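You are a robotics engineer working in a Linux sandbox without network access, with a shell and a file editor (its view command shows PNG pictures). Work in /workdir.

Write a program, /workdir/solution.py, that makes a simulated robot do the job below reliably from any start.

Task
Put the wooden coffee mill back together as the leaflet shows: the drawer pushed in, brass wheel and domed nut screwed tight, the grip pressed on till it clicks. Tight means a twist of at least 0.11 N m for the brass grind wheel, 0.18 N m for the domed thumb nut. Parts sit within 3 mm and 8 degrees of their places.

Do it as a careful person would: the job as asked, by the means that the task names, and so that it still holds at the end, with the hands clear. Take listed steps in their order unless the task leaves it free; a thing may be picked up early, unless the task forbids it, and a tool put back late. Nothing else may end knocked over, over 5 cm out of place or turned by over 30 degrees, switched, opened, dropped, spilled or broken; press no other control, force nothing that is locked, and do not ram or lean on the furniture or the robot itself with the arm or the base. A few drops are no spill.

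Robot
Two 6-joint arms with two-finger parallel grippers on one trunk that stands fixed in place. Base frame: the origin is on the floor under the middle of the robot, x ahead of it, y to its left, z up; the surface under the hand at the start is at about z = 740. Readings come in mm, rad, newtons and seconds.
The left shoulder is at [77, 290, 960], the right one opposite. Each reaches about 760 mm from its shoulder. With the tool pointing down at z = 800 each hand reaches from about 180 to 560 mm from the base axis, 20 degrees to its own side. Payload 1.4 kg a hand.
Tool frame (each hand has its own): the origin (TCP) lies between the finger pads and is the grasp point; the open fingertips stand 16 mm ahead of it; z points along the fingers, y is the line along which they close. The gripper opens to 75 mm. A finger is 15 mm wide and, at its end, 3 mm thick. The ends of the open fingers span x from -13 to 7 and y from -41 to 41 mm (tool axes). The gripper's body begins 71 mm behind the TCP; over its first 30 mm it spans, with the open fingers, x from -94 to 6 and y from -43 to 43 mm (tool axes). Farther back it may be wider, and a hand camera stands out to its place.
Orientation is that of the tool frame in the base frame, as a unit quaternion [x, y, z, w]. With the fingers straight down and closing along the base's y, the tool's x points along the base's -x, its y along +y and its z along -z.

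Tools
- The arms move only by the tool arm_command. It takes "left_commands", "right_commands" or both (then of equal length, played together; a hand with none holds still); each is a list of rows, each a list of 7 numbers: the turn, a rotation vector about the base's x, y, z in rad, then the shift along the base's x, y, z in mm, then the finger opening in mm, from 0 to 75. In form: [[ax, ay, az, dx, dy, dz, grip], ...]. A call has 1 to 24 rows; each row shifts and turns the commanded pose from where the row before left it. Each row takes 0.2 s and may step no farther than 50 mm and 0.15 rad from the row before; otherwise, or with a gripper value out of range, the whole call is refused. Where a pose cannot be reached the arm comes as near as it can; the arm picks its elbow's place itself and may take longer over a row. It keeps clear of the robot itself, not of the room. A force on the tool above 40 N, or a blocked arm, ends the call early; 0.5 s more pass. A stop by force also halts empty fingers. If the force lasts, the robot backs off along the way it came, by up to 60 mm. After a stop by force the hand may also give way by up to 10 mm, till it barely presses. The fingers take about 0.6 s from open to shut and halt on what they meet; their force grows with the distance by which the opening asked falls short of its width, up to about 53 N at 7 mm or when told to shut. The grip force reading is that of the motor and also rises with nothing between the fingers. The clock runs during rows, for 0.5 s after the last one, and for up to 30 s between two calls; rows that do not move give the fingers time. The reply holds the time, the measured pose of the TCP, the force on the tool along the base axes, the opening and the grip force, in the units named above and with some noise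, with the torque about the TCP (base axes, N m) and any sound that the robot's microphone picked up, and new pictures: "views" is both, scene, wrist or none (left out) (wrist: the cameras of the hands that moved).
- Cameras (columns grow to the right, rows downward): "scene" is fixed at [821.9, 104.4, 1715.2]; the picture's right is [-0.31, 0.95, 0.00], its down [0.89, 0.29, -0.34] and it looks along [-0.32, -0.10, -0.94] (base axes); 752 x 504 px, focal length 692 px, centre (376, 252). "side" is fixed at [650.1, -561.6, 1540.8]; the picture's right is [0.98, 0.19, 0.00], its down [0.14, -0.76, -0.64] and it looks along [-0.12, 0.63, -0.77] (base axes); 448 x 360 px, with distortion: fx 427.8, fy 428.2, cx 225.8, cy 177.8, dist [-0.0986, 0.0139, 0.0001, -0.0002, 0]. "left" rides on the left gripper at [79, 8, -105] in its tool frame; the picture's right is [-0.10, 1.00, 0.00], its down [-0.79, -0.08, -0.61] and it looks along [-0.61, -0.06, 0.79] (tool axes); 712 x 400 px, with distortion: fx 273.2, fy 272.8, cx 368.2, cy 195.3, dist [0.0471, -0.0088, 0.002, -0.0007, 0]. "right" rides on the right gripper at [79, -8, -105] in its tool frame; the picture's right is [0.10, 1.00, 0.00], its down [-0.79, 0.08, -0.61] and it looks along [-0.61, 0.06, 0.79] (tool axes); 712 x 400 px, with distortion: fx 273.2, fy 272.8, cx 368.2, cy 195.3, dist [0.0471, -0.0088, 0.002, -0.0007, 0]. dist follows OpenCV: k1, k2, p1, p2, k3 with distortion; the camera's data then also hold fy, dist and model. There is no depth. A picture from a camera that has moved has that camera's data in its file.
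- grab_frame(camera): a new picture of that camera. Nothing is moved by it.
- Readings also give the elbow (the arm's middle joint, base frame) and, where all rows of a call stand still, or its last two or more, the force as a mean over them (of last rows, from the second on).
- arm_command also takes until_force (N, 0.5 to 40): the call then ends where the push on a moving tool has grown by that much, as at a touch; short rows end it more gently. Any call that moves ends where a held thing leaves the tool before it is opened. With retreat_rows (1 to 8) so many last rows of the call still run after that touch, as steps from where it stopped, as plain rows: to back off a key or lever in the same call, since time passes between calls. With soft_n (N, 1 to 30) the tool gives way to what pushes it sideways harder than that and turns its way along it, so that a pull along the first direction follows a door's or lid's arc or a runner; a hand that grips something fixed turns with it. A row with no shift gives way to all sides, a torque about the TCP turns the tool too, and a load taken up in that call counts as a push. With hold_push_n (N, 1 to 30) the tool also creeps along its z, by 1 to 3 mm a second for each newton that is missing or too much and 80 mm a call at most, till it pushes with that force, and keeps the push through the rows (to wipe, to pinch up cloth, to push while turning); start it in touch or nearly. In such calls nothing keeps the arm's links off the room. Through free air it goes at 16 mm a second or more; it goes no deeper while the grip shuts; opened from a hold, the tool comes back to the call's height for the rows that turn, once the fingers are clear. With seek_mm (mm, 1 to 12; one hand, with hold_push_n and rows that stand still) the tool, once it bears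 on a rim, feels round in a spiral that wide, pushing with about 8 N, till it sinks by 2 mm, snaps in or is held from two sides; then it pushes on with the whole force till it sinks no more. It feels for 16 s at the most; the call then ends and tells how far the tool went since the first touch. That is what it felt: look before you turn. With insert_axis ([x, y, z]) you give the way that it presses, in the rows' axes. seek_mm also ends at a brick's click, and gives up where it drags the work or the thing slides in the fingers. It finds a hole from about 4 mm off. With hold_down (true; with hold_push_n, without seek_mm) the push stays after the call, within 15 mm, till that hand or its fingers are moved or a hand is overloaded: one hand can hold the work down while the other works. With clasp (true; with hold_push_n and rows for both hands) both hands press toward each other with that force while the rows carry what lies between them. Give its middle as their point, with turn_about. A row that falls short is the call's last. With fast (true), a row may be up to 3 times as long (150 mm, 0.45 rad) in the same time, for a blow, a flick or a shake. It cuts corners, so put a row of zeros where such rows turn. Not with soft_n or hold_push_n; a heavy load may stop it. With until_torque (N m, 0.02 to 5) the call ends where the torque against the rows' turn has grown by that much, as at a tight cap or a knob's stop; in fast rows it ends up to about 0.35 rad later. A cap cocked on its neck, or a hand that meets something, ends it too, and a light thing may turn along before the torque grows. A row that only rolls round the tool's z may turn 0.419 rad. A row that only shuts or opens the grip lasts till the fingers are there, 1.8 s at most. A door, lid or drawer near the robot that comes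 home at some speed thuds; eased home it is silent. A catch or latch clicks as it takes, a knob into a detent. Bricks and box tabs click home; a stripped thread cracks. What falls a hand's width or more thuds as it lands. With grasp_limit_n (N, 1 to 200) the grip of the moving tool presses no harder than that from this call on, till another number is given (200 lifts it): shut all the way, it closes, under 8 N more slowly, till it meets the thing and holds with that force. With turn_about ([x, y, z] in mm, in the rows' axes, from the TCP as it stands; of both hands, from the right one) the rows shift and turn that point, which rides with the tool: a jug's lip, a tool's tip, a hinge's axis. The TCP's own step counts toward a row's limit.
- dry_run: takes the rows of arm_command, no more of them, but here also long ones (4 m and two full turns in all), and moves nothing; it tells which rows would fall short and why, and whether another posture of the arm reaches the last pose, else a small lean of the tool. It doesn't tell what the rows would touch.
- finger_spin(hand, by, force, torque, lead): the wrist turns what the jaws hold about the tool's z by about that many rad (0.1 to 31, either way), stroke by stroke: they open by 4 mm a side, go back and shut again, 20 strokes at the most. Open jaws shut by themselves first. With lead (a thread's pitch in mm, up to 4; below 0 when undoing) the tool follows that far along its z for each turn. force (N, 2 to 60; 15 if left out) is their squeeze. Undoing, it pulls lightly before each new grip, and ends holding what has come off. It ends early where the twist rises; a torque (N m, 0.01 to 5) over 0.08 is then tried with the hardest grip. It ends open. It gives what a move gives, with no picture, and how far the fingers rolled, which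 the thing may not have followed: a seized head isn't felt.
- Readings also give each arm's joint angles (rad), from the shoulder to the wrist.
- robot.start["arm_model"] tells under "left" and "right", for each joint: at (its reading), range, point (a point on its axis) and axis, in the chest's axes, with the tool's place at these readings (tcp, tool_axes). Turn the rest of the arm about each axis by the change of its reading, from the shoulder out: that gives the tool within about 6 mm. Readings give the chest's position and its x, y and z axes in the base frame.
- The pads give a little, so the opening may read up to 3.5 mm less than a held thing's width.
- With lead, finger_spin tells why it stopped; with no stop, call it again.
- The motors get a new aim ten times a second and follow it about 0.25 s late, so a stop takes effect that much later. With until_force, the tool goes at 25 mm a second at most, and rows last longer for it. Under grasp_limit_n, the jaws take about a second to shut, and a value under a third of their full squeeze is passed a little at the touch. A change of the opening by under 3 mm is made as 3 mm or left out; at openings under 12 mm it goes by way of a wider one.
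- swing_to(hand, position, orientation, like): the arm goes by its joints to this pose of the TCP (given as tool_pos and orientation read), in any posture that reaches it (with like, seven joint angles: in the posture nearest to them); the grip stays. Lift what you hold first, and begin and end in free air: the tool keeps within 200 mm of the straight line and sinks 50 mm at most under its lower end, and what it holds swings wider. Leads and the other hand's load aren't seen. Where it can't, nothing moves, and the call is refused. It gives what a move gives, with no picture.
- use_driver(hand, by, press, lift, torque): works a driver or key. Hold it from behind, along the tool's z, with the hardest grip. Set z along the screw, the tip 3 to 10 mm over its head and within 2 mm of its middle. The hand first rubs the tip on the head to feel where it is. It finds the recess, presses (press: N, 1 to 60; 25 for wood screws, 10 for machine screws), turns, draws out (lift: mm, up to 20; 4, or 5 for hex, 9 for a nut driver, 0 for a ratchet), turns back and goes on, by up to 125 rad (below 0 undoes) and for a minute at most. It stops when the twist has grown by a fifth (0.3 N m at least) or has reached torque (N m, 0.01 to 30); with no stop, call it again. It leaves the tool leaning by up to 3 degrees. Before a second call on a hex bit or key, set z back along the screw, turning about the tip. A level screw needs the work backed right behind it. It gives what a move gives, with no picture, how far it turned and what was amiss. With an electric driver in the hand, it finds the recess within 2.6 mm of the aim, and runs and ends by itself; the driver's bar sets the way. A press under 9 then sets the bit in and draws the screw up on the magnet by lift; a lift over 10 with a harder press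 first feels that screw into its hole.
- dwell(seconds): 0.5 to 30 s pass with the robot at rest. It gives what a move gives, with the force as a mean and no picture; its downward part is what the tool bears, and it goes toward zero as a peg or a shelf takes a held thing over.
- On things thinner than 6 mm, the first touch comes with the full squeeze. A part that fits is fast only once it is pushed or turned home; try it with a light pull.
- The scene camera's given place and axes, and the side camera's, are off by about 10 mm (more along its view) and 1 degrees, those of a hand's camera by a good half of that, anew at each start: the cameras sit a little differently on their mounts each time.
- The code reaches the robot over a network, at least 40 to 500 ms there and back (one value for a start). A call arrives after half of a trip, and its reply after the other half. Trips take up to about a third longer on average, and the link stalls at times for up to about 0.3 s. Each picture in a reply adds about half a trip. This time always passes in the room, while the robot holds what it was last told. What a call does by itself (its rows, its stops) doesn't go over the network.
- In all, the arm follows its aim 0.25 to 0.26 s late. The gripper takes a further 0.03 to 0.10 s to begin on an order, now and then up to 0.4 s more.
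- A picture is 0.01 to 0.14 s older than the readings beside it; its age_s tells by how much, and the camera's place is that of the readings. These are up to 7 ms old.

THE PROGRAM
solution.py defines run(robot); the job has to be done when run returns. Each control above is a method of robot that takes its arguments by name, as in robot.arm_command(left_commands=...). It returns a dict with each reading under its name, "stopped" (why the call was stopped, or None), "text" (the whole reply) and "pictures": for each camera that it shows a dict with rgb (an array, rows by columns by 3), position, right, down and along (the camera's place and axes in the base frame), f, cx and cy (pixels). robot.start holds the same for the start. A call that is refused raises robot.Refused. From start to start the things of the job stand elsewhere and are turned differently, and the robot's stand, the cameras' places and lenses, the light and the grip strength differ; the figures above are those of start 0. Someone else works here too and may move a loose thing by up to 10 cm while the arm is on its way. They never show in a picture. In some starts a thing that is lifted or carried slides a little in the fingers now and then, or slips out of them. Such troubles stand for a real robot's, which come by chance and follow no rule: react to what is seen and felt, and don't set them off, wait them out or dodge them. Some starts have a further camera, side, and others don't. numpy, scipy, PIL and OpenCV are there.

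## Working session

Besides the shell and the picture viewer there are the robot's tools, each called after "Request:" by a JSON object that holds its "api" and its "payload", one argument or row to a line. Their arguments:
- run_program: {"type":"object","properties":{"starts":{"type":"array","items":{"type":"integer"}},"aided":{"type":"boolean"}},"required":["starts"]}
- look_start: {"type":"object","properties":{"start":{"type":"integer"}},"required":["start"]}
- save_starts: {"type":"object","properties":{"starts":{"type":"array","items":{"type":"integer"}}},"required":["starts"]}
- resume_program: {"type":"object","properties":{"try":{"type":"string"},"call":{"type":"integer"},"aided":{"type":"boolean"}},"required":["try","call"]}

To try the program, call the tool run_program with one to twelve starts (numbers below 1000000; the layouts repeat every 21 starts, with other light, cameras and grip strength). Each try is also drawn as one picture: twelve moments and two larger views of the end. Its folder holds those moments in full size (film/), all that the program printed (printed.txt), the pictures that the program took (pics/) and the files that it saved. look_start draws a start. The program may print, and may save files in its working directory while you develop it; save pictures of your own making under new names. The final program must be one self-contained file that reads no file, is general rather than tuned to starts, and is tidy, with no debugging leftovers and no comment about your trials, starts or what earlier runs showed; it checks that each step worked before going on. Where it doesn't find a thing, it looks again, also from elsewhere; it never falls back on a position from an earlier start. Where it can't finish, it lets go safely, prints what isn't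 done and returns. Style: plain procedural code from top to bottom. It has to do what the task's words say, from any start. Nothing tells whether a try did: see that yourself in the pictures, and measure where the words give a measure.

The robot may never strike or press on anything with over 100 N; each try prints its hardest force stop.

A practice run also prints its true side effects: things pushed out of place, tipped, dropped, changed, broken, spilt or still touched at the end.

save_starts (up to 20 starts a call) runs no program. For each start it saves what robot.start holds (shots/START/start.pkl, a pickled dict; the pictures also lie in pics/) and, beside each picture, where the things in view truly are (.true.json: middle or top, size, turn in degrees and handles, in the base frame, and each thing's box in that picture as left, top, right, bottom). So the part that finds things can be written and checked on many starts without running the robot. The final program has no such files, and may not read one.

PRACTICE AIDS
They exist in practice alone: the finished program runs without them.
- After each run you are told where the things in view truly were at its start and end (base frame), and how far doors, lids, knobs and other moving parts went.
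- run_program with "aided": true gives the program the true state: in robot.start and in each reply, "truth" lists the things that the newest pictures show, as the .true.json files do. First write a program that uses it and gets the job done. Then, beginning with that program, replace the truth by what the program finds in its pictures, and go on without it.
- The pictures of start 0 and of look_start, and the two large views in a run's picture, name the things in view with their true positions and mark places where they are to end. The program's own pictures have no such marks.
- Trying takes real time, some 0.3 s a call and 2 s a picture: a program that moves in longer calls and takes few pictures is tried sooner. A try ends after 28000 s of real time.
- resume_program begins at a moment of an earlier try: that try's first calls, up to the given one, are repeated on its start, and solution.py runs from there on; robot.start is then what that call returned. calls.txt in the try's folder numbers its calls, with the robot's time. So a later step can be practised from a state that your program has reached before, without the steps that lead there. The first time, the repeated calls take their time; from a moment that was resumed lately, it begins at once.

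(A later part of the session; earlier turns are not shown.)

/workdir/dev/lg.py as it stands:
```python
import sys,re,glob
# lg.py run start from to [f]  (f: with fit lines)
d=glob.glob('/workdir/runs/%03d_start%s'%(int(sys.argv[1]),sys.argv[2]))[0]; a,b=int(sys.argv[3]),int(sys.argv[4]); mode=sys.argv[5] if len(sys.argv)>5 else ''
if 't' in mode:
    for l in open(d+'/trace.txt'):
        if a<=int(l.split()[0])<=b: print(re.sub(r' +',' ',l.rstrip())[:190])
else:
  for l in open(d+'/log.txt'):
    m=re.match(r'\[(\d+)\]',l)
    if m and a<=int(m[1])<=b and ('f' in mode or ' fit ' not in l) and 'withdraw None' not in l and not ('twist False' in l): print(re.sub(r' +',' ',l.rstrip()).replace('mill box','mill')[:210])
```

Request:
{"api": "run_program", "payload": {
  "starts": [84,87,97,104,92,102,103,96,100,85]
}}

```text
start 84: the program ran to its end; ended at 1667 s after 607 calls; force stops 0; side effects: none; picture: runs/072_start84/film.png
truly, at the start (base frame, mm): table mill box middle [503.0, -16.0, 835.0], turned 102.0 degrees; cone burr middle [523.0, -135.0, 753.0], turned 94.0 degrees; ring burr middle [442.0, -133.0, 750.0], turned 84.0 degrees; white sleeve middle [674.0, -105.0, 751.0], turned 97.0 degrees; green hopper middle [447.0, -230.0, 764.0], turned 93.0 degrees; red lock ring middle [395.0, 284.0, 744.0], turned 73.0 degrees; black crank middle [516.0, 160.0, 751.0], turned 61.0 degrees; grounds tray middle [744.0, -86.0, 759.0], turned -12.0 degrees; brass grind wheel middle [427.0, 97.0, 746.0], turned 78.0 degrees; domed thumb nut middle [619.0, -1.0, 751.0], turned 74.0 degrees; wooden crank grip middle [489.0, 257.0, 759.0], turned 98.0 degrees; leaflet middle [271.0, 70.0, 873.0], turned 78.0 degrees; blue clock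 rim middle [490.0, -415.0, 749.0], turned 90.0 degrees; leaflet middle [261.0, -620.0, 873.0], turned 90.0 degrees; red clock hand middle [634.0, -393.0, 746.0], turned 160.0 degrees
truly, at the end (base frame, mm): table mill box middle [488.0, -19.0, 835.0], turned 102.0 degrees; cone burr middle [488.0, -19.0, 838.0], turned 109.0 degrees; ring burr middle [488.0, -19.0, 835.0], turned 101.0 degrees; white sleeve middle [488.0, -19.0, 862.0], turned 112.0 degrees; green hopper middle [488.0, -18.0, 855.0], turned 102.0 degrees; red lock ring middle [487.0, -19.0, 897.0], turned 122.0 degrees; black crank middle [479.0, 18.0, 912.0], turned 102.0 degrees; grounds tray middle [508.0, -15.0, 773.0], turned 102.0 degrees; brass grind wheel middle [488.0, -19.0, 887.0], turned 155.0 degrees; domed thumb nut middle [488.0, -19.0, 928.0], turned 71.0 degrees; wooden crank grip middle [471.0, 57.0, 927.0], turned 89.0 degrees; blue clock rim middle [490.0, -415.0, 749.0], turned 90.0 degrees; leaflet middle [261.0, -620.0, 873.0], turned 90.0 degrees; red clock hand middle [634.0, -393.0, 746.0], turned 160.0 degrees; tide clock case middle [515.0, -620.0, 760.0], turned 90.0 degrees; clock cell middle [644.0, -485.0, 755.0], turned 90.0 degrees
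DONE 607

start 87: the program ran to its end; ended at 1661 s after 623 calls; force stops 0; side effects: none; picture: runs/072_start87/film.png
truly, at the start (base frame, mm): table mill box middle [500.0, -14.0, 835.0], turned 84.0 degrees; cone burr middle [608.0, -64.0, 753.0], turned 64.0 degrees; ring burr middle [473.0, -151.0, 750.0], turned 81.0 degrees; white sleeve middle [514.0, -216.0, 751.0], turned 65.0 degrees; green hopper middle [440.0, -246.0, 764.0], turned 99.0 degrees; red lock ring middle [519.0, 233.0, 744.0], turned 82.0 degrees; black crank middle [564.0, 133.0, 751.0], turned 102.0 degrees; grounds tray middle [743.0, -79.0, 759.0], turned 8.0 degrees; brass grind wheel middle [404.0, 91.0, 746.0], turned 96.0 degrees; domed thumb nut middle [624.0, 44.0, 751.0], turned 70.0 degrees; wooden crank grip middle [502.0, 105.0, 759.0], turned 50.0 degrees; leaflet middle [261.0, -620.0, 873.0], turned 90.0 degrees; leaflet middle [270.0, 9.0, 873.0], turned 89.0 degrees; blue clock rim middle [490.0, -415.0, 749.0], turned 90.0 degrees; tide clock case middle [515.0, -620.0, 760.0], turned 90.0 degrees
truly, at the end (base frame, mm): table mill box middle [502.0, -16.0, 835.0], turned 82.0 degrees; cone burr middle [502.0, -16.0, 838.0], turned 26.0 degrees; ring burr middle [502.0, -16.0, 835.0], turned 68.0 degrees; white sleeve middle [502.0, -16.0, 862.0], turned 77.0 degrees; green hopper middle [502.0, -16.0, 855.0], turned 82.0 degrees; red lock ring middle [502.0, -17.0, 897.0], turned 53.0 degrees; black crank middle [508.0, 21.0, 912.0], turned 80.0 degrees; grounds tray middle [522.0, -20.0, 773.0], turned 82.0 degrees; brass grind wheel middle [502.0, -16.0, 887.0], turned 163.0 degrees; domed thumb nut middle [502.0, -16.0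, 928.0], turned 87.0 degrees; wooden crank grip middle [514.0, 61.0, 927.0], turned 62.0 degrees; blue clock rim middle [490.0, -415.0, 749.0], turned 90.0 degrees; leaflet middle [261.0, -620.0, 873.0], turned 90.0 degrees; red clock hand middle [633.0, -393.0, 746.0], turned 160.0 degrees; tide clock case middle [515.0, -620.0, 760.0], turned 90.0 degrees; clock cell middle [644.0, -485.0, 755.0], turned 90.0 degrees
DONE 623

start 97: the program ran to its end; ended at 1745 s after 624 calls; force stops 0; side effects: none; picture: runs/072_start97/film.png
truly, at the start (base frame, mm): table mill box middle [451.0, 3.0, 835.0], turned 79.0 degrees; cone burr middle [550.0, -119.0, 753.0], turned 114.0 degrees; ring burr middle [462.0, -121.0, 750.0], turned 72.0 degrees; white sleeve middle [508.0, -208.0, 751.0], turned 72.0 degrees; green hopper middle [418.0, -241.0, 764.0], turned 86.0 degrees; red lock ring middle [482.0, 211.0, 744.0], turned 112.0 degrees; black crank middle [527.0, 186.0, 751.0], turned 90.0 degrees; grounds tray middle [751.0, -80.0, 759.0], turned 13.0 degrees; brass grind wheel middle [400.0, 143.0, 746.0], turned 83.0 degrees; domed thumb nut middle [633.0, 20.0, 751.0], turned 63.0 degrees; wooden crank grip middle [723.0, 72.0, 759.0], turned 104.0 degrees; leaflet middle [261.0, -620.0, 873.0], turned 90.0 degrees; blue clock rim middle [490.0, -415.0, 749.0], turned 90.0 degrees; tide clock case middle [515.0, -620.0, 760.0], turned 90.0 degrees; deck board middle [380.0, 730.0, 747.0], turned 180.0 degrees; clock cell middle [644.0, -485.0, 755.0], turned 90.0 degrees
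truly, at the end (base frame, mm): table mill box middle [451.0, 3.0, 835.0], turned 79.0 degrees; cone burr middle [451.0, 4.0, 838.0], turned 140.0 degrees; ring burr middle [451.0, 4.0, 835.0], turned 16.0 degrees; white sleeve middle [451.0, 4.0, 862.0], turned 107.0 degrees; green hopper middle [451.0, 4.0, 855.0], turned 80.0 degrees; red lock ring middle [451.0, 3.0, 897.0], turned 85.0 degrees; black crank middle [456.0, 41.0, 912.0], turned 82.0 degrees; grounds tray middle [471.0, -1.0, 773.0], turned 79.0 degrees; brass grind wheel middle [451.0, 3.0, 887.0], turned 123.0 degrees; domed thumb nut middle [451.0, 3.0, 928.0], turned 90.0 degrees; wooden crank grip middle [461.0, 80.0, 927.0], turned 104.0 degrees; blue clock rim middle [490.0, -415.0, 749.0], turned 90.0 degrees; leaflet middle [261.0, -620.0, 873.0], turned 90.0 degrees; tide clock case middle [515.0, -620.0, 760.0], turned 90.0 degrees; red clock hand middle [633.0, -393.0, 746.0], turned 160.0 degrees; clock cell middle [644.0, -485.0, 755.0], turned 90.0 degrees
Trying again, as the lock ring is not where it was.
DONE 624

start 104: the program ran to its end; ended at 1877 s after 704 calls; force stops 0; side effects: none; picture: runs/072_start104/film.png
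truly, at the start (base frame, mm): table mill box middle [446.0, 5.0, 835.0], turned 81.0 degrees; cone burr middle [489.0, -102.0, 753.0], turned 102.0 degrees; ring burr middle [431.0, -118.0, 750.0], turned 87.0 degrees; white sleeve middle [533.0, -261.0, 751.0], turned 113.0 degrees; green hopper middle [454.0, -231.0, 764.0], turned 108.0 degrees; red lock ring middle [473.0, 234.0, 744.0], turned 97.0 degrees; black crank middle [551.0, 169.0, 751.0], turned 96.0 degrees; grounds tray middle [726.0, -54.0, 759.0], turned -33.0 degrees; brass grind wheel middle [442.0, 125.0, 746.0], turned 112.0 degrees; domed thumb nut middle [683.0, 113.0, 751.0], turned 66.0 degrees; wooden crank grip middle [677.0, 215.0, 759.0], turned 89.0 degrees; leaflet middle [261.0, -10.0, 873.0], turned 90.0 degrees; blue clock rim middle [490.0, -415.0, 749.0], turned 90.0 degrees
truly, at the end (base frame, mm): table mill box middle [444.0, 5.0, 835.0], turned 75.0 degrees; cone burr middle [444.0, 6.0, 838.0], turned 100.0 degrees; ring burr middle [444.0, 6.0, 835.0], turned 67.0 degrees; white sleeve middle [444.0, 6.0, 862.0], turned 86.0 degrees; green hopper middle [444.0, 6.0, 855.0], turned 75.0 degrees; red lock ring middle [444.0, 5.0, 897.0], turned 88.0 degrees; black crank middle [454.0, 42.0, 912.0], turned 73.0 degrees; grounds tray middle [464.0, -1.0, 773.0], turned 75.0 degrees; brass grind wheel middle [444.0, 5.0, 887.0], turned 153.0 degrees; domed thumb nut middle [444.0, 5.0, 928.0], turned 49.0 degrees; wooden crank grip middle [466.0, 80.0, 927.0], turned 69.0 degrees; blue clock rim middle [490.0, -415.0, 749.0], turned 90.0 degrees; leaflet middle [261.0, -620.0, 873.0], turned 90.0 degrees; tide clock case middle [515.0, -620.0, 760.0], turned 90.0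 degrees; red clock hand middle [633.0, -393.0, 746.0], turned 160.0 degrees; clock cell middle [644.0, -485.0, 755.0], turned 90.0 degrees
Trying again, as the drawer does not go into its slot.
DONE 704

start 92: the program ran to its end; ended at 1786 s after 695 calls; force stops 0; side effects: none; picture: runs/072_start92/film.png
truly, at the start (base frame, mm): table mill box middle [500.0, -17.0, 835.0], turned 100.0 degrees; cone burr middle [529.0, -148.0, 753.0], turned 99.0 degrees; ring burr middle [431.0, -129.0, 750.0], turned 88.0 degrees; white sleeve middle [559.0, -245.0, 751.0], turned 108.0 degrees; green hopper middle [461.0, -234.0, 764.0], turned 81.0 degrees; red lock ring middle [492.0, 211.0, 744.0], turned 86.0 degrees; black crank middle [546.0, 149.0, 751.0], turned 74.0 degrees; grounds tray middle [694.0, -115.0, 759.0], turned -14.0 degrees; brass grind wheel middle [423.0, 137.0, 746.0], turned 83.0 degrees; domed thumb nut middle [655.0, 151.0, 751.0], turned 104.0 degrees; wooden crank grip middle [612.0, 253.0, 759.0], turned 116.0 degrees; leaflet middle [261.0, -620.0, 873.0], turned 90.0 degrees; leaflet middle [277.0, -10.0, 873.0], turned 91.0 degrees; blue clock rim middle [490.0, -415.0, 749.0], turned 90.0 degrees; tide clock case middle [515.0, -620.0, 760.0], turned 90.0 degrees; clock cell middle [644.0, -485.0, 755.0], turned 90.0 degrees
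truly, at the end (base frame, mm): table mill box middle [496.0, -20.0, 835.0], turned 101.0 degrees; cone burr middle [496.0, -19.0, 838.0], turned 99.0 degrees; ring burr middle [496.0, -19.0, 835.0], turned 65.0 degrees; white sleeve middle [496.0, -19.0, 862.0], turned 148.0 degrees; green hopper middle [496.0, -19.0, 855.0], turned 103.0 degrees; red lock ring middle [497.0, -20.0, 897.0], turned 49.0 degrees; black crank middle [489.0, 18.0, 912.0], turned 100.0 degrees; grounds tray middle [517.0, -15.0, 773.0], turned 101.0 degrees; brass grind wheel middle [496.0, -20.0, 887.0], turned 124.0 degrees; domed thumb nut middle [496.0, -20.0, 928.0], turned 85.0 degrees; wooden crank grip middle [482.0, 57.0, 928.0], turned 89.0 degrees; blue clock rim middle [490.0, -415.0, 749.0], turned 90.0 degrees; leaflet middle [261.0, -620.0, 873.0], turned 90.0 degrees; tide clock case middle [515.0, -620.0, 760.0], turned 90.0 degrees; red clock hand middle [634.0, -393.0, 746.0], turned 160.0 degrees; clock cell middle [644.0, -485.0, 755.0], turned 90.0 degrees
Trying again, as the lock ring is not where it was.
DONE 695

start 102: the program ran to its end; ended at 1453 s after 579 calls; force stops 0; side effects: none; picture: runs/072_start102/film.png
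truly, at the start (base frame, mm): table mill box middle [455.0, 8.0, 835.0], turned 84.0 degrees; cone burr middle [606.0, -44.0, 753.0], turned 65.0 degrees; ring burr middle [450.0, -113.0, 750.0], turned 92.0 degrees; white sleeve middle [534.0, -182.0, 751.0], turned 77.0 degrees; green hopper middle [442.0, -228.0, 764.0], turned 79.0 degrees; red lock ring middle [407.0, 204.0, 744.0], turned 111.0 degrees; black crank middle [511.0, 188.0, 751.0], turned 72.0 degrees; grounds tray middle [711.0, -83.0, 759.0], turned 10.0 degrees; brass grind wheel middle [431.0, 126.0, 746.0], turned 59.0 degrees; domed thumb nut middle [705.0, 9.0, 751.0], turned 127.0 degrees; wooden crank grip middle [631.0, 97.0, 759.0], turned 76.0 degrees; leaflet middle [261.0, -10.0, 873.0], turned 90.0 degrees; leaflet middle [261.0, -620.0, 873.0], turned 90.0 degrees; blue clock rim middle [490.0, -415.0, 749.0], turned 90.0 degrees; tide clock case middle [515.0, -620.0, 760.0], turned 90.0 degrees
truly, at the end (base frame, mm): table mill box middle [455.0, 5.0, 835.0], turned 83.0 degrees; cone burr middle [455.0, 5.0, 838.0], turned 72.0 degrees; ring burr middle [455.0, 6.0, 835.0], turned 75.0 degrees; white sleeve middle [455.0, 5.0, 862.0], turned 113.0 degrees; green hopper middle [455.0, 6.0, 855.0], turned 83.0 degrees; red lock ring middle [455.0, 5.0, 897.0], turned 102.0 degrees; black crank middle [457.0, 43.0, 910.0], turned 86.0 degrees; grounds tray middle [475.0, 2.0, 773.0], turned 83.0 degrees; brass grind wheel middle [455.0, 5.0, 887.0], turned 98.0 degrees; domed thumb nut middle [728.0, 26.0, 751.0], turned 121.0 degrees; wooden crank grip middle [552.0, 141.0, 759.0], turned 77.0 degrees; blue clock rim middle [490.0, -415.0, 749.0], turned 90.0 degrees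; leaflet middle [261.0, -620.0, 873.0], turned 90.0 degrees; tide clock case middle [515.0, -620.0, 760.0], turned 90.0 degrees; red clock hand middle [634.0, -393.0, 746.0], turned 160.0 degrees; clock cell middle [644.0, -485.0, 755.0], turned 90.0 degrees
Trying again, as the fingers have missed the domed nut.
Trying again, as the fingers have missed the domed nut.
Trying again, as no hand can take the domed nut as it lies.
Trying again, as no hand can take the domed nut as it lies.
Trying again, as no hand can take the domed nut as it lies.
Trying again, as no hand can take the domed nut as it lies.
Trying again, as no hand can take the domed nut as it lies.
FAILED in domed_nut 579 t
    stand_up(name)
    ~~~~~~~~^^^^^^
  File "solution.py", line 1806, in stand_up
    clear_round(name)
    ~~~~~~~~~~~^^^^^^
  File "solution.py", line 1790, in clear_round
    raise Trouble(f"no hand can take the {name} as it lies")
<run_path>.Trouble: no hand can take the domed nut as it lies

start 103: the program ran to its end; ended at 1569 s after 622 calls; force stops 0; side effects: none; picture: runs/072_start103/film.png
truly, at the start (base frame, mm): table mill box middle [462.0, 5.0, 835.0], turned 97.0 degrees; cone burr middle [571.0, -46.0, 753.0], turned 65.0 degrees; ring burr middle [457.0, -117.0, 750.0], turned 116.0 degrees; white sleeve middle [540.0, -136.0, 751.0], turned 93.0 degrees; green hopper middle [435.0, -239.0, 764.0], turned 55.0 degrees; red lock ring middle [462.0, 193.0, 744.0], turned 74.0 degrees; black crank middle [528.0, 184.0, 751.0], turned 97.0 degrees; grounds tray middle [631.0, -182.0, 759.0], turned -27.0 degrees; brass grind wheel middle [436.0, 123.0, 746.0], turned 94.0 degrees; domed thumb nut middle [623.0, 84.0, 751.0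], turned 114.0 degrees; wooden crank grip middle [546.0, 285.0, 759.0], turned 55.0 degrees; leaflet middle [261.0, -620.0, 873.0], turned 90.0 degrees; blue clock rim middle [490.0, -415.0, 749.0], turned 90.0 degrees; deck board middle [380.0, 730.0, 747.0], turned -180.0 degrees; tide clock case middle [515.0, -620.0, 760.0], turned 90.0 degrees; deck board middle [380.0, 820.0, 747.0], turned -180.0 degrees
truly, at the end (base frame, mm): table mill box middle [464.0, 2.0, 835.0], turned 99.0 degrees; cone burr middle [464.0, 2.0, 838.0], turned 34.0 degrees; ring burr middle [464.0, 1.0, 835.0], turned 99.0 degrees; white sleeve middle [464.0, 2.0, 862.0], turned 122.0 degrees; green hopper middle [464.0, 2.0, 855.0], turned 99.0 degrees; red lock ring middle [464.0, 2.0, 897.0], turned 50.0 degrees; black crank middle [459.0, 40.0, 912.0], turned 97.0 degrees; grounds tray middle [484.0, 5.0, 773.0], turned 99.0 degrees; brass grind wheel middle [464.0, 2.0, 887.0], turned 133.0 degrees; domed thumb nut middle [464.0, 2.0, 928.0], turned 102.0 degrees; wooden crank grip middle [454.0, 80.0, 927.0], turned 23.0 degrees; blue clock rim middle [490.0, -415.0, 749.0], turned 90.0 degrees; leaflet middle [261.0, -620.0, 873.0], turned 90.0 degrees; tide clock case middle [515.0, -620.0, 760.0], turned 90.0 degrees; red clock hand middle [634.0, -393.0, 746.0], turned 160.0 degrees; clock cell middle [644.0, -485.0, 755.0], turned 90.0 degrees
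DONE 622

start 96: the program ran to its end; ended at 1717 s after 655 calls; force stops 0; side effects: none; picture: runs/072_start96/film.png
truly, at the start (base frame, mm): table mill box middle [444.0, -13.0, 835.0], turned 94.0 degrees; cone burr middle [567.0, -98.0, 753.0], turned 100.0 degrees; ring burr middle [464.0, -122.0, 750.0], turned 87.0 degrees; white sleeve middle [417.0, -152.0, 751.0], turned 98.0 degrees; green hopper middle [468.0, -238.0, 764.0], turned 101.0 degrees; red lock ring middle [464.0, 184.0, 744.0], turned 97.0 degrees; black crank middle [559.0, 114.0, 751.0], turned 100.0 degrees; grounds tray middle [704.0, -155.0, 759.0], turned -34.0 degrees; brass grind wheel middle [414.0, 123.0, 746.0], turned 63.0 degrees; domed thumb nut middle [680.0, 53.0, 751.0], turned 99.0 degrees; wooden crank grip middle [579.0, 238.0, 759.0], turned 88.0 degrees; leaflet middle [261.0, -10.0, 873.0], turned 90.0 degrees; leaflet middle [261.0, -620.0, 873.0], turned 90.0 degrees; blue clock rim middle [490.0, -415.0, 749.0], turned 90.0 degrees; tide clock case middle [515.0, -620.0, 760.0], turned 90.0 degrees; clock cell middle [644.0, -485.0, 755.0], turned 90.0 degrees
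truly, at the end (base frame, mm): table mill box middle [442.0, -10.0, 835.0], turned 77.0 degrees; cone burr middle [441.0, -10.0, 838.0], turned 106.0 degrees; ring burr middle [442.0, -10.0, 835.0], turned 80.0 degrees; white sleeve middle [443.0, -10.0, 862.0], turned 92.0 degrees; green hopper middle [443.0, -10.0, 855.0], turned 78.0 degrees; red lock ring middle [442.0, -11.0, 897.0], turned 78.0 degrees; black crank middle [448.0, 27.0, 912.0], turned 81.0 degrees; grounds tray middle [462.0, -15.0, 773.0], turned 77.0 degrees; brass grind wheel middle [442.0, -10.0, 887.0], turned 104.0 degrees; domed thumb nut middle [442.0, -10.0, 928.0], turned 94.0 degrees; wooden crank grip middle [454.0, 67.0, 928.0], turned 61.0 degrees; blue clock rim middle [490.0, -415.0, 749.0], turned 90.0 degrees; leaflet middle [261.0, -620.0, 873.0], turned 90.0 degrees; red clock hand middle [633.0, -393.0, 746.0], turned 160.0 degrees; tide clock case middle [515.0, -620.0, 760.0], turned 90.0 degrees; clock cell middle [644.0, -485.0, 755.0], turned 90.0 degrees
   [109] STOP stopped in row 13 (right hand): the held thing left the tool; the commanded pose is now the measured one
Trying again, as the drawer slipped out of the fingers.
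DONE 655

start 100: the program ran to its end; ended at 1584 s after 611 calls; force stops 0; side effects: none; picture: runs/072_start100/film.png
truly, at the start (base frame, mm): table mill box middle [464.0, 1.0, 835.0], turned 79.0 degrees; cone burr middle [519.0, -112.0, 753.0], turned 83.0 degrees; ring burr middle [442.0, -120.0, 750.0], turned 75.0 degrees; white sleeve middle [571.0, -117.0, 751.0], turned 87.0 degrees; green hopper middle [464.0, -222.0, 764.0], turned 92.0 degrees; red lock ring middle [430.0, 227.0, 744.0], turned 110.0 degrees; black crank middle [542.0, 176.0, 751.0], turned 94.0 degrees; grounds tray middle [718.0, -129.0, 759.0], turned -5.0 degrees; brass grind wheel middle [444.0, 144.0, 746.0], turned 87.0 degrees; domed thumb nut middle [605.0, 92.0, 751.0], turned 76.0 degrees; wooden crank grip middle [533.0, 281.0, 759.0], turned 125.0 degrees; leaflet middle [261.0, -620.0, 873.0], turned 90.0 degrees; blue clock rim middle [490.0, -415.0, 749.0], turned 90.0 degrees; deck board middle [380.0, 730.0, 747.0], turned 180.0 degrees; tide clock case middle [515.0, -620.0, 760.0], turned 90.0 degrees; clock cell middle [644.0, -485.0, 755.0], turned 90.0 degrees
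truly, at the end (base frame, mm): table mill box middle [463.0, 1.0, 835.0], turned 79.0 degrees; cone burr middle [463.0, 0.0, 838.0], turned 127.0 degrees; ring burr middle [463.0, 1.0, 835.0], turned 69.0 degrees; white sleeve middle [463.0, 1.0, 862.0], turned 104.0 degrees; green hopper middle [464.0, 1.0, 855.0], turned 79.0 degrees; red lock ring middle [463.0, 0.0, 897.0], turned 53.0 degrees; black crank middle [471.0, 38.0, 912.0], turned 78.0 degrees; grounds tray middle [484.0, -3.0, 773.0], turned 79.0 degrees; brass grind wheel middle [463.0, 1.0, 887.0], turned 120.0 degrees; domed thumb nut middle [463.0, 1.0, 928.0], turned 62.0 degrees; wooden crank grip middle [480.0, 77.0, 928.0], turned 99.0 degrees; blue clock rim middle [490.0, -415.0, 749.0], turned 90.0 degrees; leaflet middle [261.0, -620.0, 873.0], turned 90.0 degrees; red clock hand middle [633.0, -393.0, 746.0], turned 160.0 degrees; tide clock case middle [515.0, -620.0, 760.0], turned 90.0 degrees; clock cell middle [644.0, -485.0, 755.0], turned 90.0 degrees
Trying again, as the cone burr is not where it was.
DONE 611

start 85: the program ran to its end; ended at 1759 s after 676 calls; force stops 0; side effects: none; picture: runs/072_start85/film.png
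truly, at the start (base frame, mm): table mill box middle [524.0, -15.0, 835.0], turned 87.0 degrees; cone burr middle [518.0, -150.0, 753.0], turned 118.0 degrees; ring burr middle [438.0, -157.0, 750.0], turned 74.0 degrees; white sleeve middle [528.0, -219.0, 751.0], turned 88.0 degrees; green hopper middle [437.0, -252.0, 764.0], turned 90.0 degrees; red lock ring middle [446.0, 145.0, 744.0], turned 80.0 degrees; black crank middle [547.0, 153.0, 751.0], turned 66.0 degrees; grounds tray middle [655.0, -159.0, 759.0], turned 21.0 degrees; brass grind wheel middle [458.0, 93.0, 746.0], turned 105.0 degrees; domed thumb nut middle [679.0, 117.0, 751.0], turned 68.0 degrees; wooden crank grip middle [734.0, 121.0, 759.0], turned 99.0 degrees; leaflet middle [261.0, -620.0, 873.0], turned 90.0 degrees; blue clock rim middle [490.0, -415.0, 749.0], turned 90.0 degrees; deck board middle [380.0, 730.0, 747.0], turned 180.0 degrees; tide clock case middle [515.0, -620.0, 760.0], turned 90.0 degrees
truly, at the end (base frame, mm): table mill box middle [522.0, -16.0, 835.0], turned 84.0 degrees; cone burr middle [522.0, -15.0, 838.0], turned 138.0 degrees; ring burr middle [522.0, -16.0, 835.0], turned 57.0 degrees; white sleeve middle [522.0, -16.0, 862.0], turned 122.0 degrees; green hopper middle [523.0, -15.0, 855.0], turned 85.0 degrees; red lock ring middle [521.0, -16.0, 897.0], turned 55.0 degrees; black crank middle [524.0, 22.0, 912.0], turned 86.0 degrees; grounds tray middle [542.0, -18.0, 773.0], turned 84.0 degrees; brass grind wheel middle [522.0, -16.0, 887.0], turned 160.0 degrees; domed thumb nut middle [522.0, -16.0, 928.0], turned 66.0 degrees; wooden crank grip middle [528.0, 62.0, 928.0], turned 93.0 degrees; blue clock rim middle [490.0, -415.0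, 749.0], turned 90.0 degrees; leaflet middle [261.0, -620.0, 873.0], turned 90.0 degrees; red clock hand middle [633.0, -393.0, 746.0], turned 160.0 degrees; tide clock case middle [515.0, -620.0, 760.0], turned 90.0 degrees; clock cell middle [644.0, -485.0, 755.0], turned 90.0 degrees
Trying again, as the drawer is not where it was.
   [227] STOP stopped in row 5 (right hand): the held thing left the tool; the commanded pose is now the measured one
Trying again, as the ring burr slipped out of the fingers.
DONE 676
```

```bash
cd /workdir/dev; python3 lg.py 072 102 500 600 f | head -120
```

```text
[500] overlook
[509] fit 9 domed nut 0.66/225 d[-2.3 -2. -0.5] 0.0
[509] fit 9 domed nut 0.96/203 d[-0. 0.7 0.1] 0.0
[509] fit 9 domed nut 0.61/28 d[-0. -0.7 0. ] 0.0
[509] fit 9 domed nut 0.78/214 d[ 0.7 -0.3 -0.5] 4.7
[509] fit 9 domed nut 0.67/27 d[0.5 0.4 0. ] 0.0
[509] fit 9 domed nut 0.65/26 d[ 1.3 -0.1 0. ] 1.4
[509] fit 9 domed nut 0.54/56 d[-0.7 -2.1 0.1] 3.9
[509] fit 9 domed nut 0.35/68 d[-1.4 -0.4 0. ] 5.2
[509] fit 9 domed nut 0.27/168 d[-0.4 -1.8 -0.1] 0.0
[509] fit 9 domed nut 0.25/185 d[-1.1 0.1 -0. ] 0.0
[509] fit 9 domed nut 0.34/106 d[-1.1 1.7 0. ] 0.0
[509] fit 9 domed nut 0.36/64 d[ 1.5 1.8 -0. ] 0.0
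[509] cands domed nut 1 | 0.44 0.92 [727. 11.] 0 | 0.35 0.74 [726. 10.] 90 | 0.33 0.63 [723. 8.] 180 | 0.22 0.49 [ 320. -259.] 180
[509] fit 8 domed nut 0.94/175 d[0. 1.2 0.1] 0.0
[509] fit 8 domed nut 0.77/191 d[ 1. 0.1 -0.6] 0.9
[509] fit 8 domed nut 0.97/176 d[ 1. -0.8 0.1] 0.0
[509] fit 8 domed nut 0.95/173 d[0. 0.7 0.1] 0.0
[509] fit 8 domed nut 0.46/198 d[0.5 0.2 0.1] 7.2
[509] fit 8 domed nut 0.72/181 d[ 1.2 -1.2 -0.4] 0.4
[509] fit 8 domed nut 0.75/185 d[-0.2 2.3 -0.1] 7.6
[509] fit 8 domed nut 0.72/190 d[ 2.3 -0.5 -0.2] 6.0
[509] fit 8 domed nut 0.94/175 d[0. 1.2 0.1] 0.0
[509] fit 8 domed nut 0.94/175 d[0. 1.2 0.1] 0.0
[509] fit 8 domed nut 0.76/173 d[-1.1 -1.5 -0.4] 1.4
[509] fit 8 domed nut 0.40/197 d[ 0.6 -0.2 0.2] 0.0
[509] cands domed nut 8 | 0.50 0.89 [728. 11.] 0 | 0.49 0.91 [728. 11.] 0 | 0.48 0.90 [728. 11.] 0 | 0.44 0.89 [728. 11.] 0
[514] fit 2 domed nut 0.87/82 d[ 0.5 0.7 -0. ] 0.0
[514] fit 2 domed nut 0.56/90 d[ 2.5 -1.2 -0. ] 0.7
[514] fit 2 domed nut 0.88/82 d[0.2 1.2 0. ] 0.0
[514] fit 2 domed nut 0.50/86 d[ 3.2 -1.3 0. ] 2.4
[514] fit 2 domed nut 0.88/82 d[0.2 1.2 0. ] 0.0
[514] fit 2 domed nut 0.56/109 d[ 2.2 -0.7 -0. ] 0.0
[514] fit 2 domed nut 0.37/57 d[ 1.1 2.9 -0. ] 0.0
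[514] fit 2 domed nut 0.53/108 d[ 3.1 -1.8 -0.1] 0.0
[514] fit 2 domed nut 0.37/35 d[ 0.5 2.7 -0. ] 0.0
[514] fit 2 domed nut 0.36/121 d[ 0.6 0.6 -0. ] 2.3
[514] fit 2 domed nut 0.28/61 d[ 1.6 -3.8 0. ] 0.0
[514] fit 2 domed nut 0.56/36 d[ 0.8 -5.2 0. ] 1.7
[514] fit 2 domed nut 0.20/41 d[ 1.5 -1.7 -0. ] 0.0
[514] cands domed nut 2 | 0.41 0.78 [727. 10.] 0 | 0.39 0.78 [727. 10.] 0 | 0.27 0.50 [719. 20.] 90 | 0.25 0.51 [712. 22.] 180
[514] examined domed nut True [726.7 9.7 750.7] 0
[514] no regrasp domed nut
[514] fetch domed nut left hd -69 p 58 jaw 33 to [670.3 30.2 740. ] cpu 192
[514] take domed nut left hd -69 p 58 jaw 33 [726.7 9.7 740. ] lean 0 cpu 192
[516] fit 1 domed nut 0.98/64 d[ 1.7 -5. -1. ] 0.0
[516] fit 1 domed nut 0.95/62 d[ 0.3 -2.2 -0.1] 0.0
[519] shut at [16.5 -9.4 19.3]
[520] PRINT Trying again, as the fingers have missed the domed nut.
[524] fit 1 mill 0.89/564 d[-0.1 -0. 0. ] 0.0
[524] fit 1 grip 0.92/25 d[ 0. 0. -0.] 0.0
[524] fit 1 domed nut 0.37/27 d[-0.4 -0.4 0. ] 0.0
[524] overlook
[533] overlook
[542] fit 9 domed nut 0.65/223 d[-1. -0.3 -0.7] 0.0
[542] fit 9 domed nut 0.95/199 d[1.2 4.8 0.1] 0.0
[542] fit 9 domed nut 0.81/223 d[-0.6 -0.1 -0.6] 0.5
[542] fit 9 domed nut 0.62/29 d[-1.5 -0.9 0. ] 0.0
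[542] fit 9 domed nut 0.70/30 d[-1.1 -0.9 0. ] 0.0
[542] fit 9 domed nut 0.41/32 d[ 0.3 -1.6 0. ] 1.1
[542] fit 9 domed nut 0.47/57 d[-0.2 0.5 0. ] 1.5
[542] fit 9 domed nut 0.38/69 d[-1.6 -1.6 0. ] 5.1
[542] fit 9 domed nut 0.25/159 d[-0. -0.2 -0. ] 0.0
[542] fit 9 domed nut 0.35/130 d[-0.9 -0.7 -0.2] 0.0
[542] fit 9 domed nut 0.15/41 d[ 1.2 2.2 -0. ] 0.0
[542] fit 9 domed nut 0.34/90 d[-1.4 3.5 -0.1] 0.0
[542] cands domed nut 1 | 0.45 0.90 [737. 24.] 0 | 0.38 0.78 [736. 23.] 90 | 0.35 0.62 [732. 25.] 180 | 0.24 0.53 [ 313. -258.] 0
[542] fit 8 domed nut 0.97/173 d[1.3 0.8 0.1] 0.0
[542] fit 8 domed nut 0.65/197 d[-1.3 -0.2 -0.7] 0.0
[542] fit 8 domed nut 0.96/171 d[ 0.3 -0.2 0.1] 0.0
[542] fit 8 domed nut 0.61/191 d[0.1 2.5 0.1] 0.0
[542] fit 8 domed nut 0.68/201 d[ 0. 0.3 -0.6] 0.0
[542] fit 8 domed nut 0.96/173 d[0.3 2.3 0.1] 0.0
[542] fit 8 domed nut 0.58/191 d[ 0.7 -0.9 0. ] 0.0
[542] fit 8 domed nut 0.78/167 d[ 0.3 -0.1 -0.7] 5.8
[542] fit 8 domed nut 0.48/195 d[ 0.7 -0.9 -0. ] 5.1
[542] fit 8 domed nut 0.42/161 d[-0.8 2.2 -0.1] 7.5
[542] fit 8 domed nut 0.97/173 d[1.3 0.8 0.1] 0.0
[542] fit 8 domed nut 0.76/198 d[ 0.6 0.5 -0.6] 1.3
[542] cands domed nut 8 | 0.51 0.91 [737. 24.] 0 | 0.48 0.91 [737. 24.] 0 | 0.47 0.91 [737. 24.] 0 | 0.46 0.91 [737. 24.] 0
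[547] fit 2 domed nut 0.85/81 d[ 1. -0. -0.] 0.0
[547] fit 2 domed nut 0.60/100 d[ 0.5 -1.1 -0.1] 4.3
[547] fit 2 domed nut 0.84/86 d[ 1.3 0.2 -0. ] 0.0
[547] fit 2 domed nut 0.84/82 d[ 0.4 0.1 -0. ] 0.0
[547] fit 2 domed nut 0.51/100 d[ 1.2 -1.8 -0. ] 0.0
[547] fit 2 domed nut 0.54/85 d[ 0.8 -0.2 0. ] 3.4
[547] fit 2 domed nut 0.52/103 d[ 1.5 -2.3 -0. ] 0.0
[547] fit 2 domed nut 0.24/113 d[ 0. -0.3 -0. ] 0.0
[547] fit 2 domed nut 0.19/110 d[-1.8 0.5 -0.1] 0.0
[547] fit 2 domed nut 0.36/69 d[-0.4 -6.7 0. ] 10.1
[547] fit 2 domed nut 0.33/76 d[ 1.1 -9.7 0.1] 0.0
[547] fit 2 domed nut 0.50/111 d[-1.7 0.7 0. ] 0.4
[547] fit 2 domed nut 0.38/74 d[-0.5 -3.7 0. ] 0.0
[547] cands domed nut 2 | 0.41 0.75 [735. 23.] 0 | 0.40 0.75 [735. 23.] 0 | 0.31 0.55 [727. 27.] 90 | 0.22 0.48 [724. 25.] 90
[547] examined domed nut True [735.2 22.7 750.8] 0
[547] no regrasp domed nut
[547] no fetch domed nut
[547] take grip left hd -20 p 40 [638.9 95. 740. ] lean 0 cpu 268
[549] fit 1 grip 0.99/79 d[ 0.6 -0.6 0. ] 0.0
[549] fit 1 grip 0.99/79 d[ 0.6 -0.6 0. ] 0.0
[555] shut at [15.5 0.1 29.8]
[557] took grip gap 27.2
[563] fit 1 grip 0.95/81 d[-0. -0.8 0.1] 0.0
[563] fit 1 grip 0.95/81 d[-0. -0.8 0.1] 0.0
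[563] put down [560. 140. 740.]
[564] no regrasp domed nut
[564] no fetch domed nut
[564] PRINT Trying again, as no hand can take the domed nut as it lies.
[567] fit 1 mill 0.89/564 d[-0.1 0. -0. ] 0.0
[567] fit 1 grip 0.91/22 d[-0.3 0.2 0. ] 0.0
[567] fit 1 domed nut 1.00/28 d[ 0.9 0.8 -0. ] 0.0
[567] no regrasp domed nut
[567] no fetch domed nut
[567] PRINT Trying again, as no hand can take the domed nut as it lies.
[570] fit 1 mill 0.88/565 d[-0. 0. 0.] 0.0
[570] fit 1 grip 0.91/22 d[-0.1 0. 0. ] 0.0
[570] fit 1 domed nut 1.00/27 d[ 0.3 0.3 -0. ] 0.0
[570] no regrasp domed nut
[570] no fetch domed nut
[570] PRINT Trying again, as no hand can take the domed nut as it lies.
```

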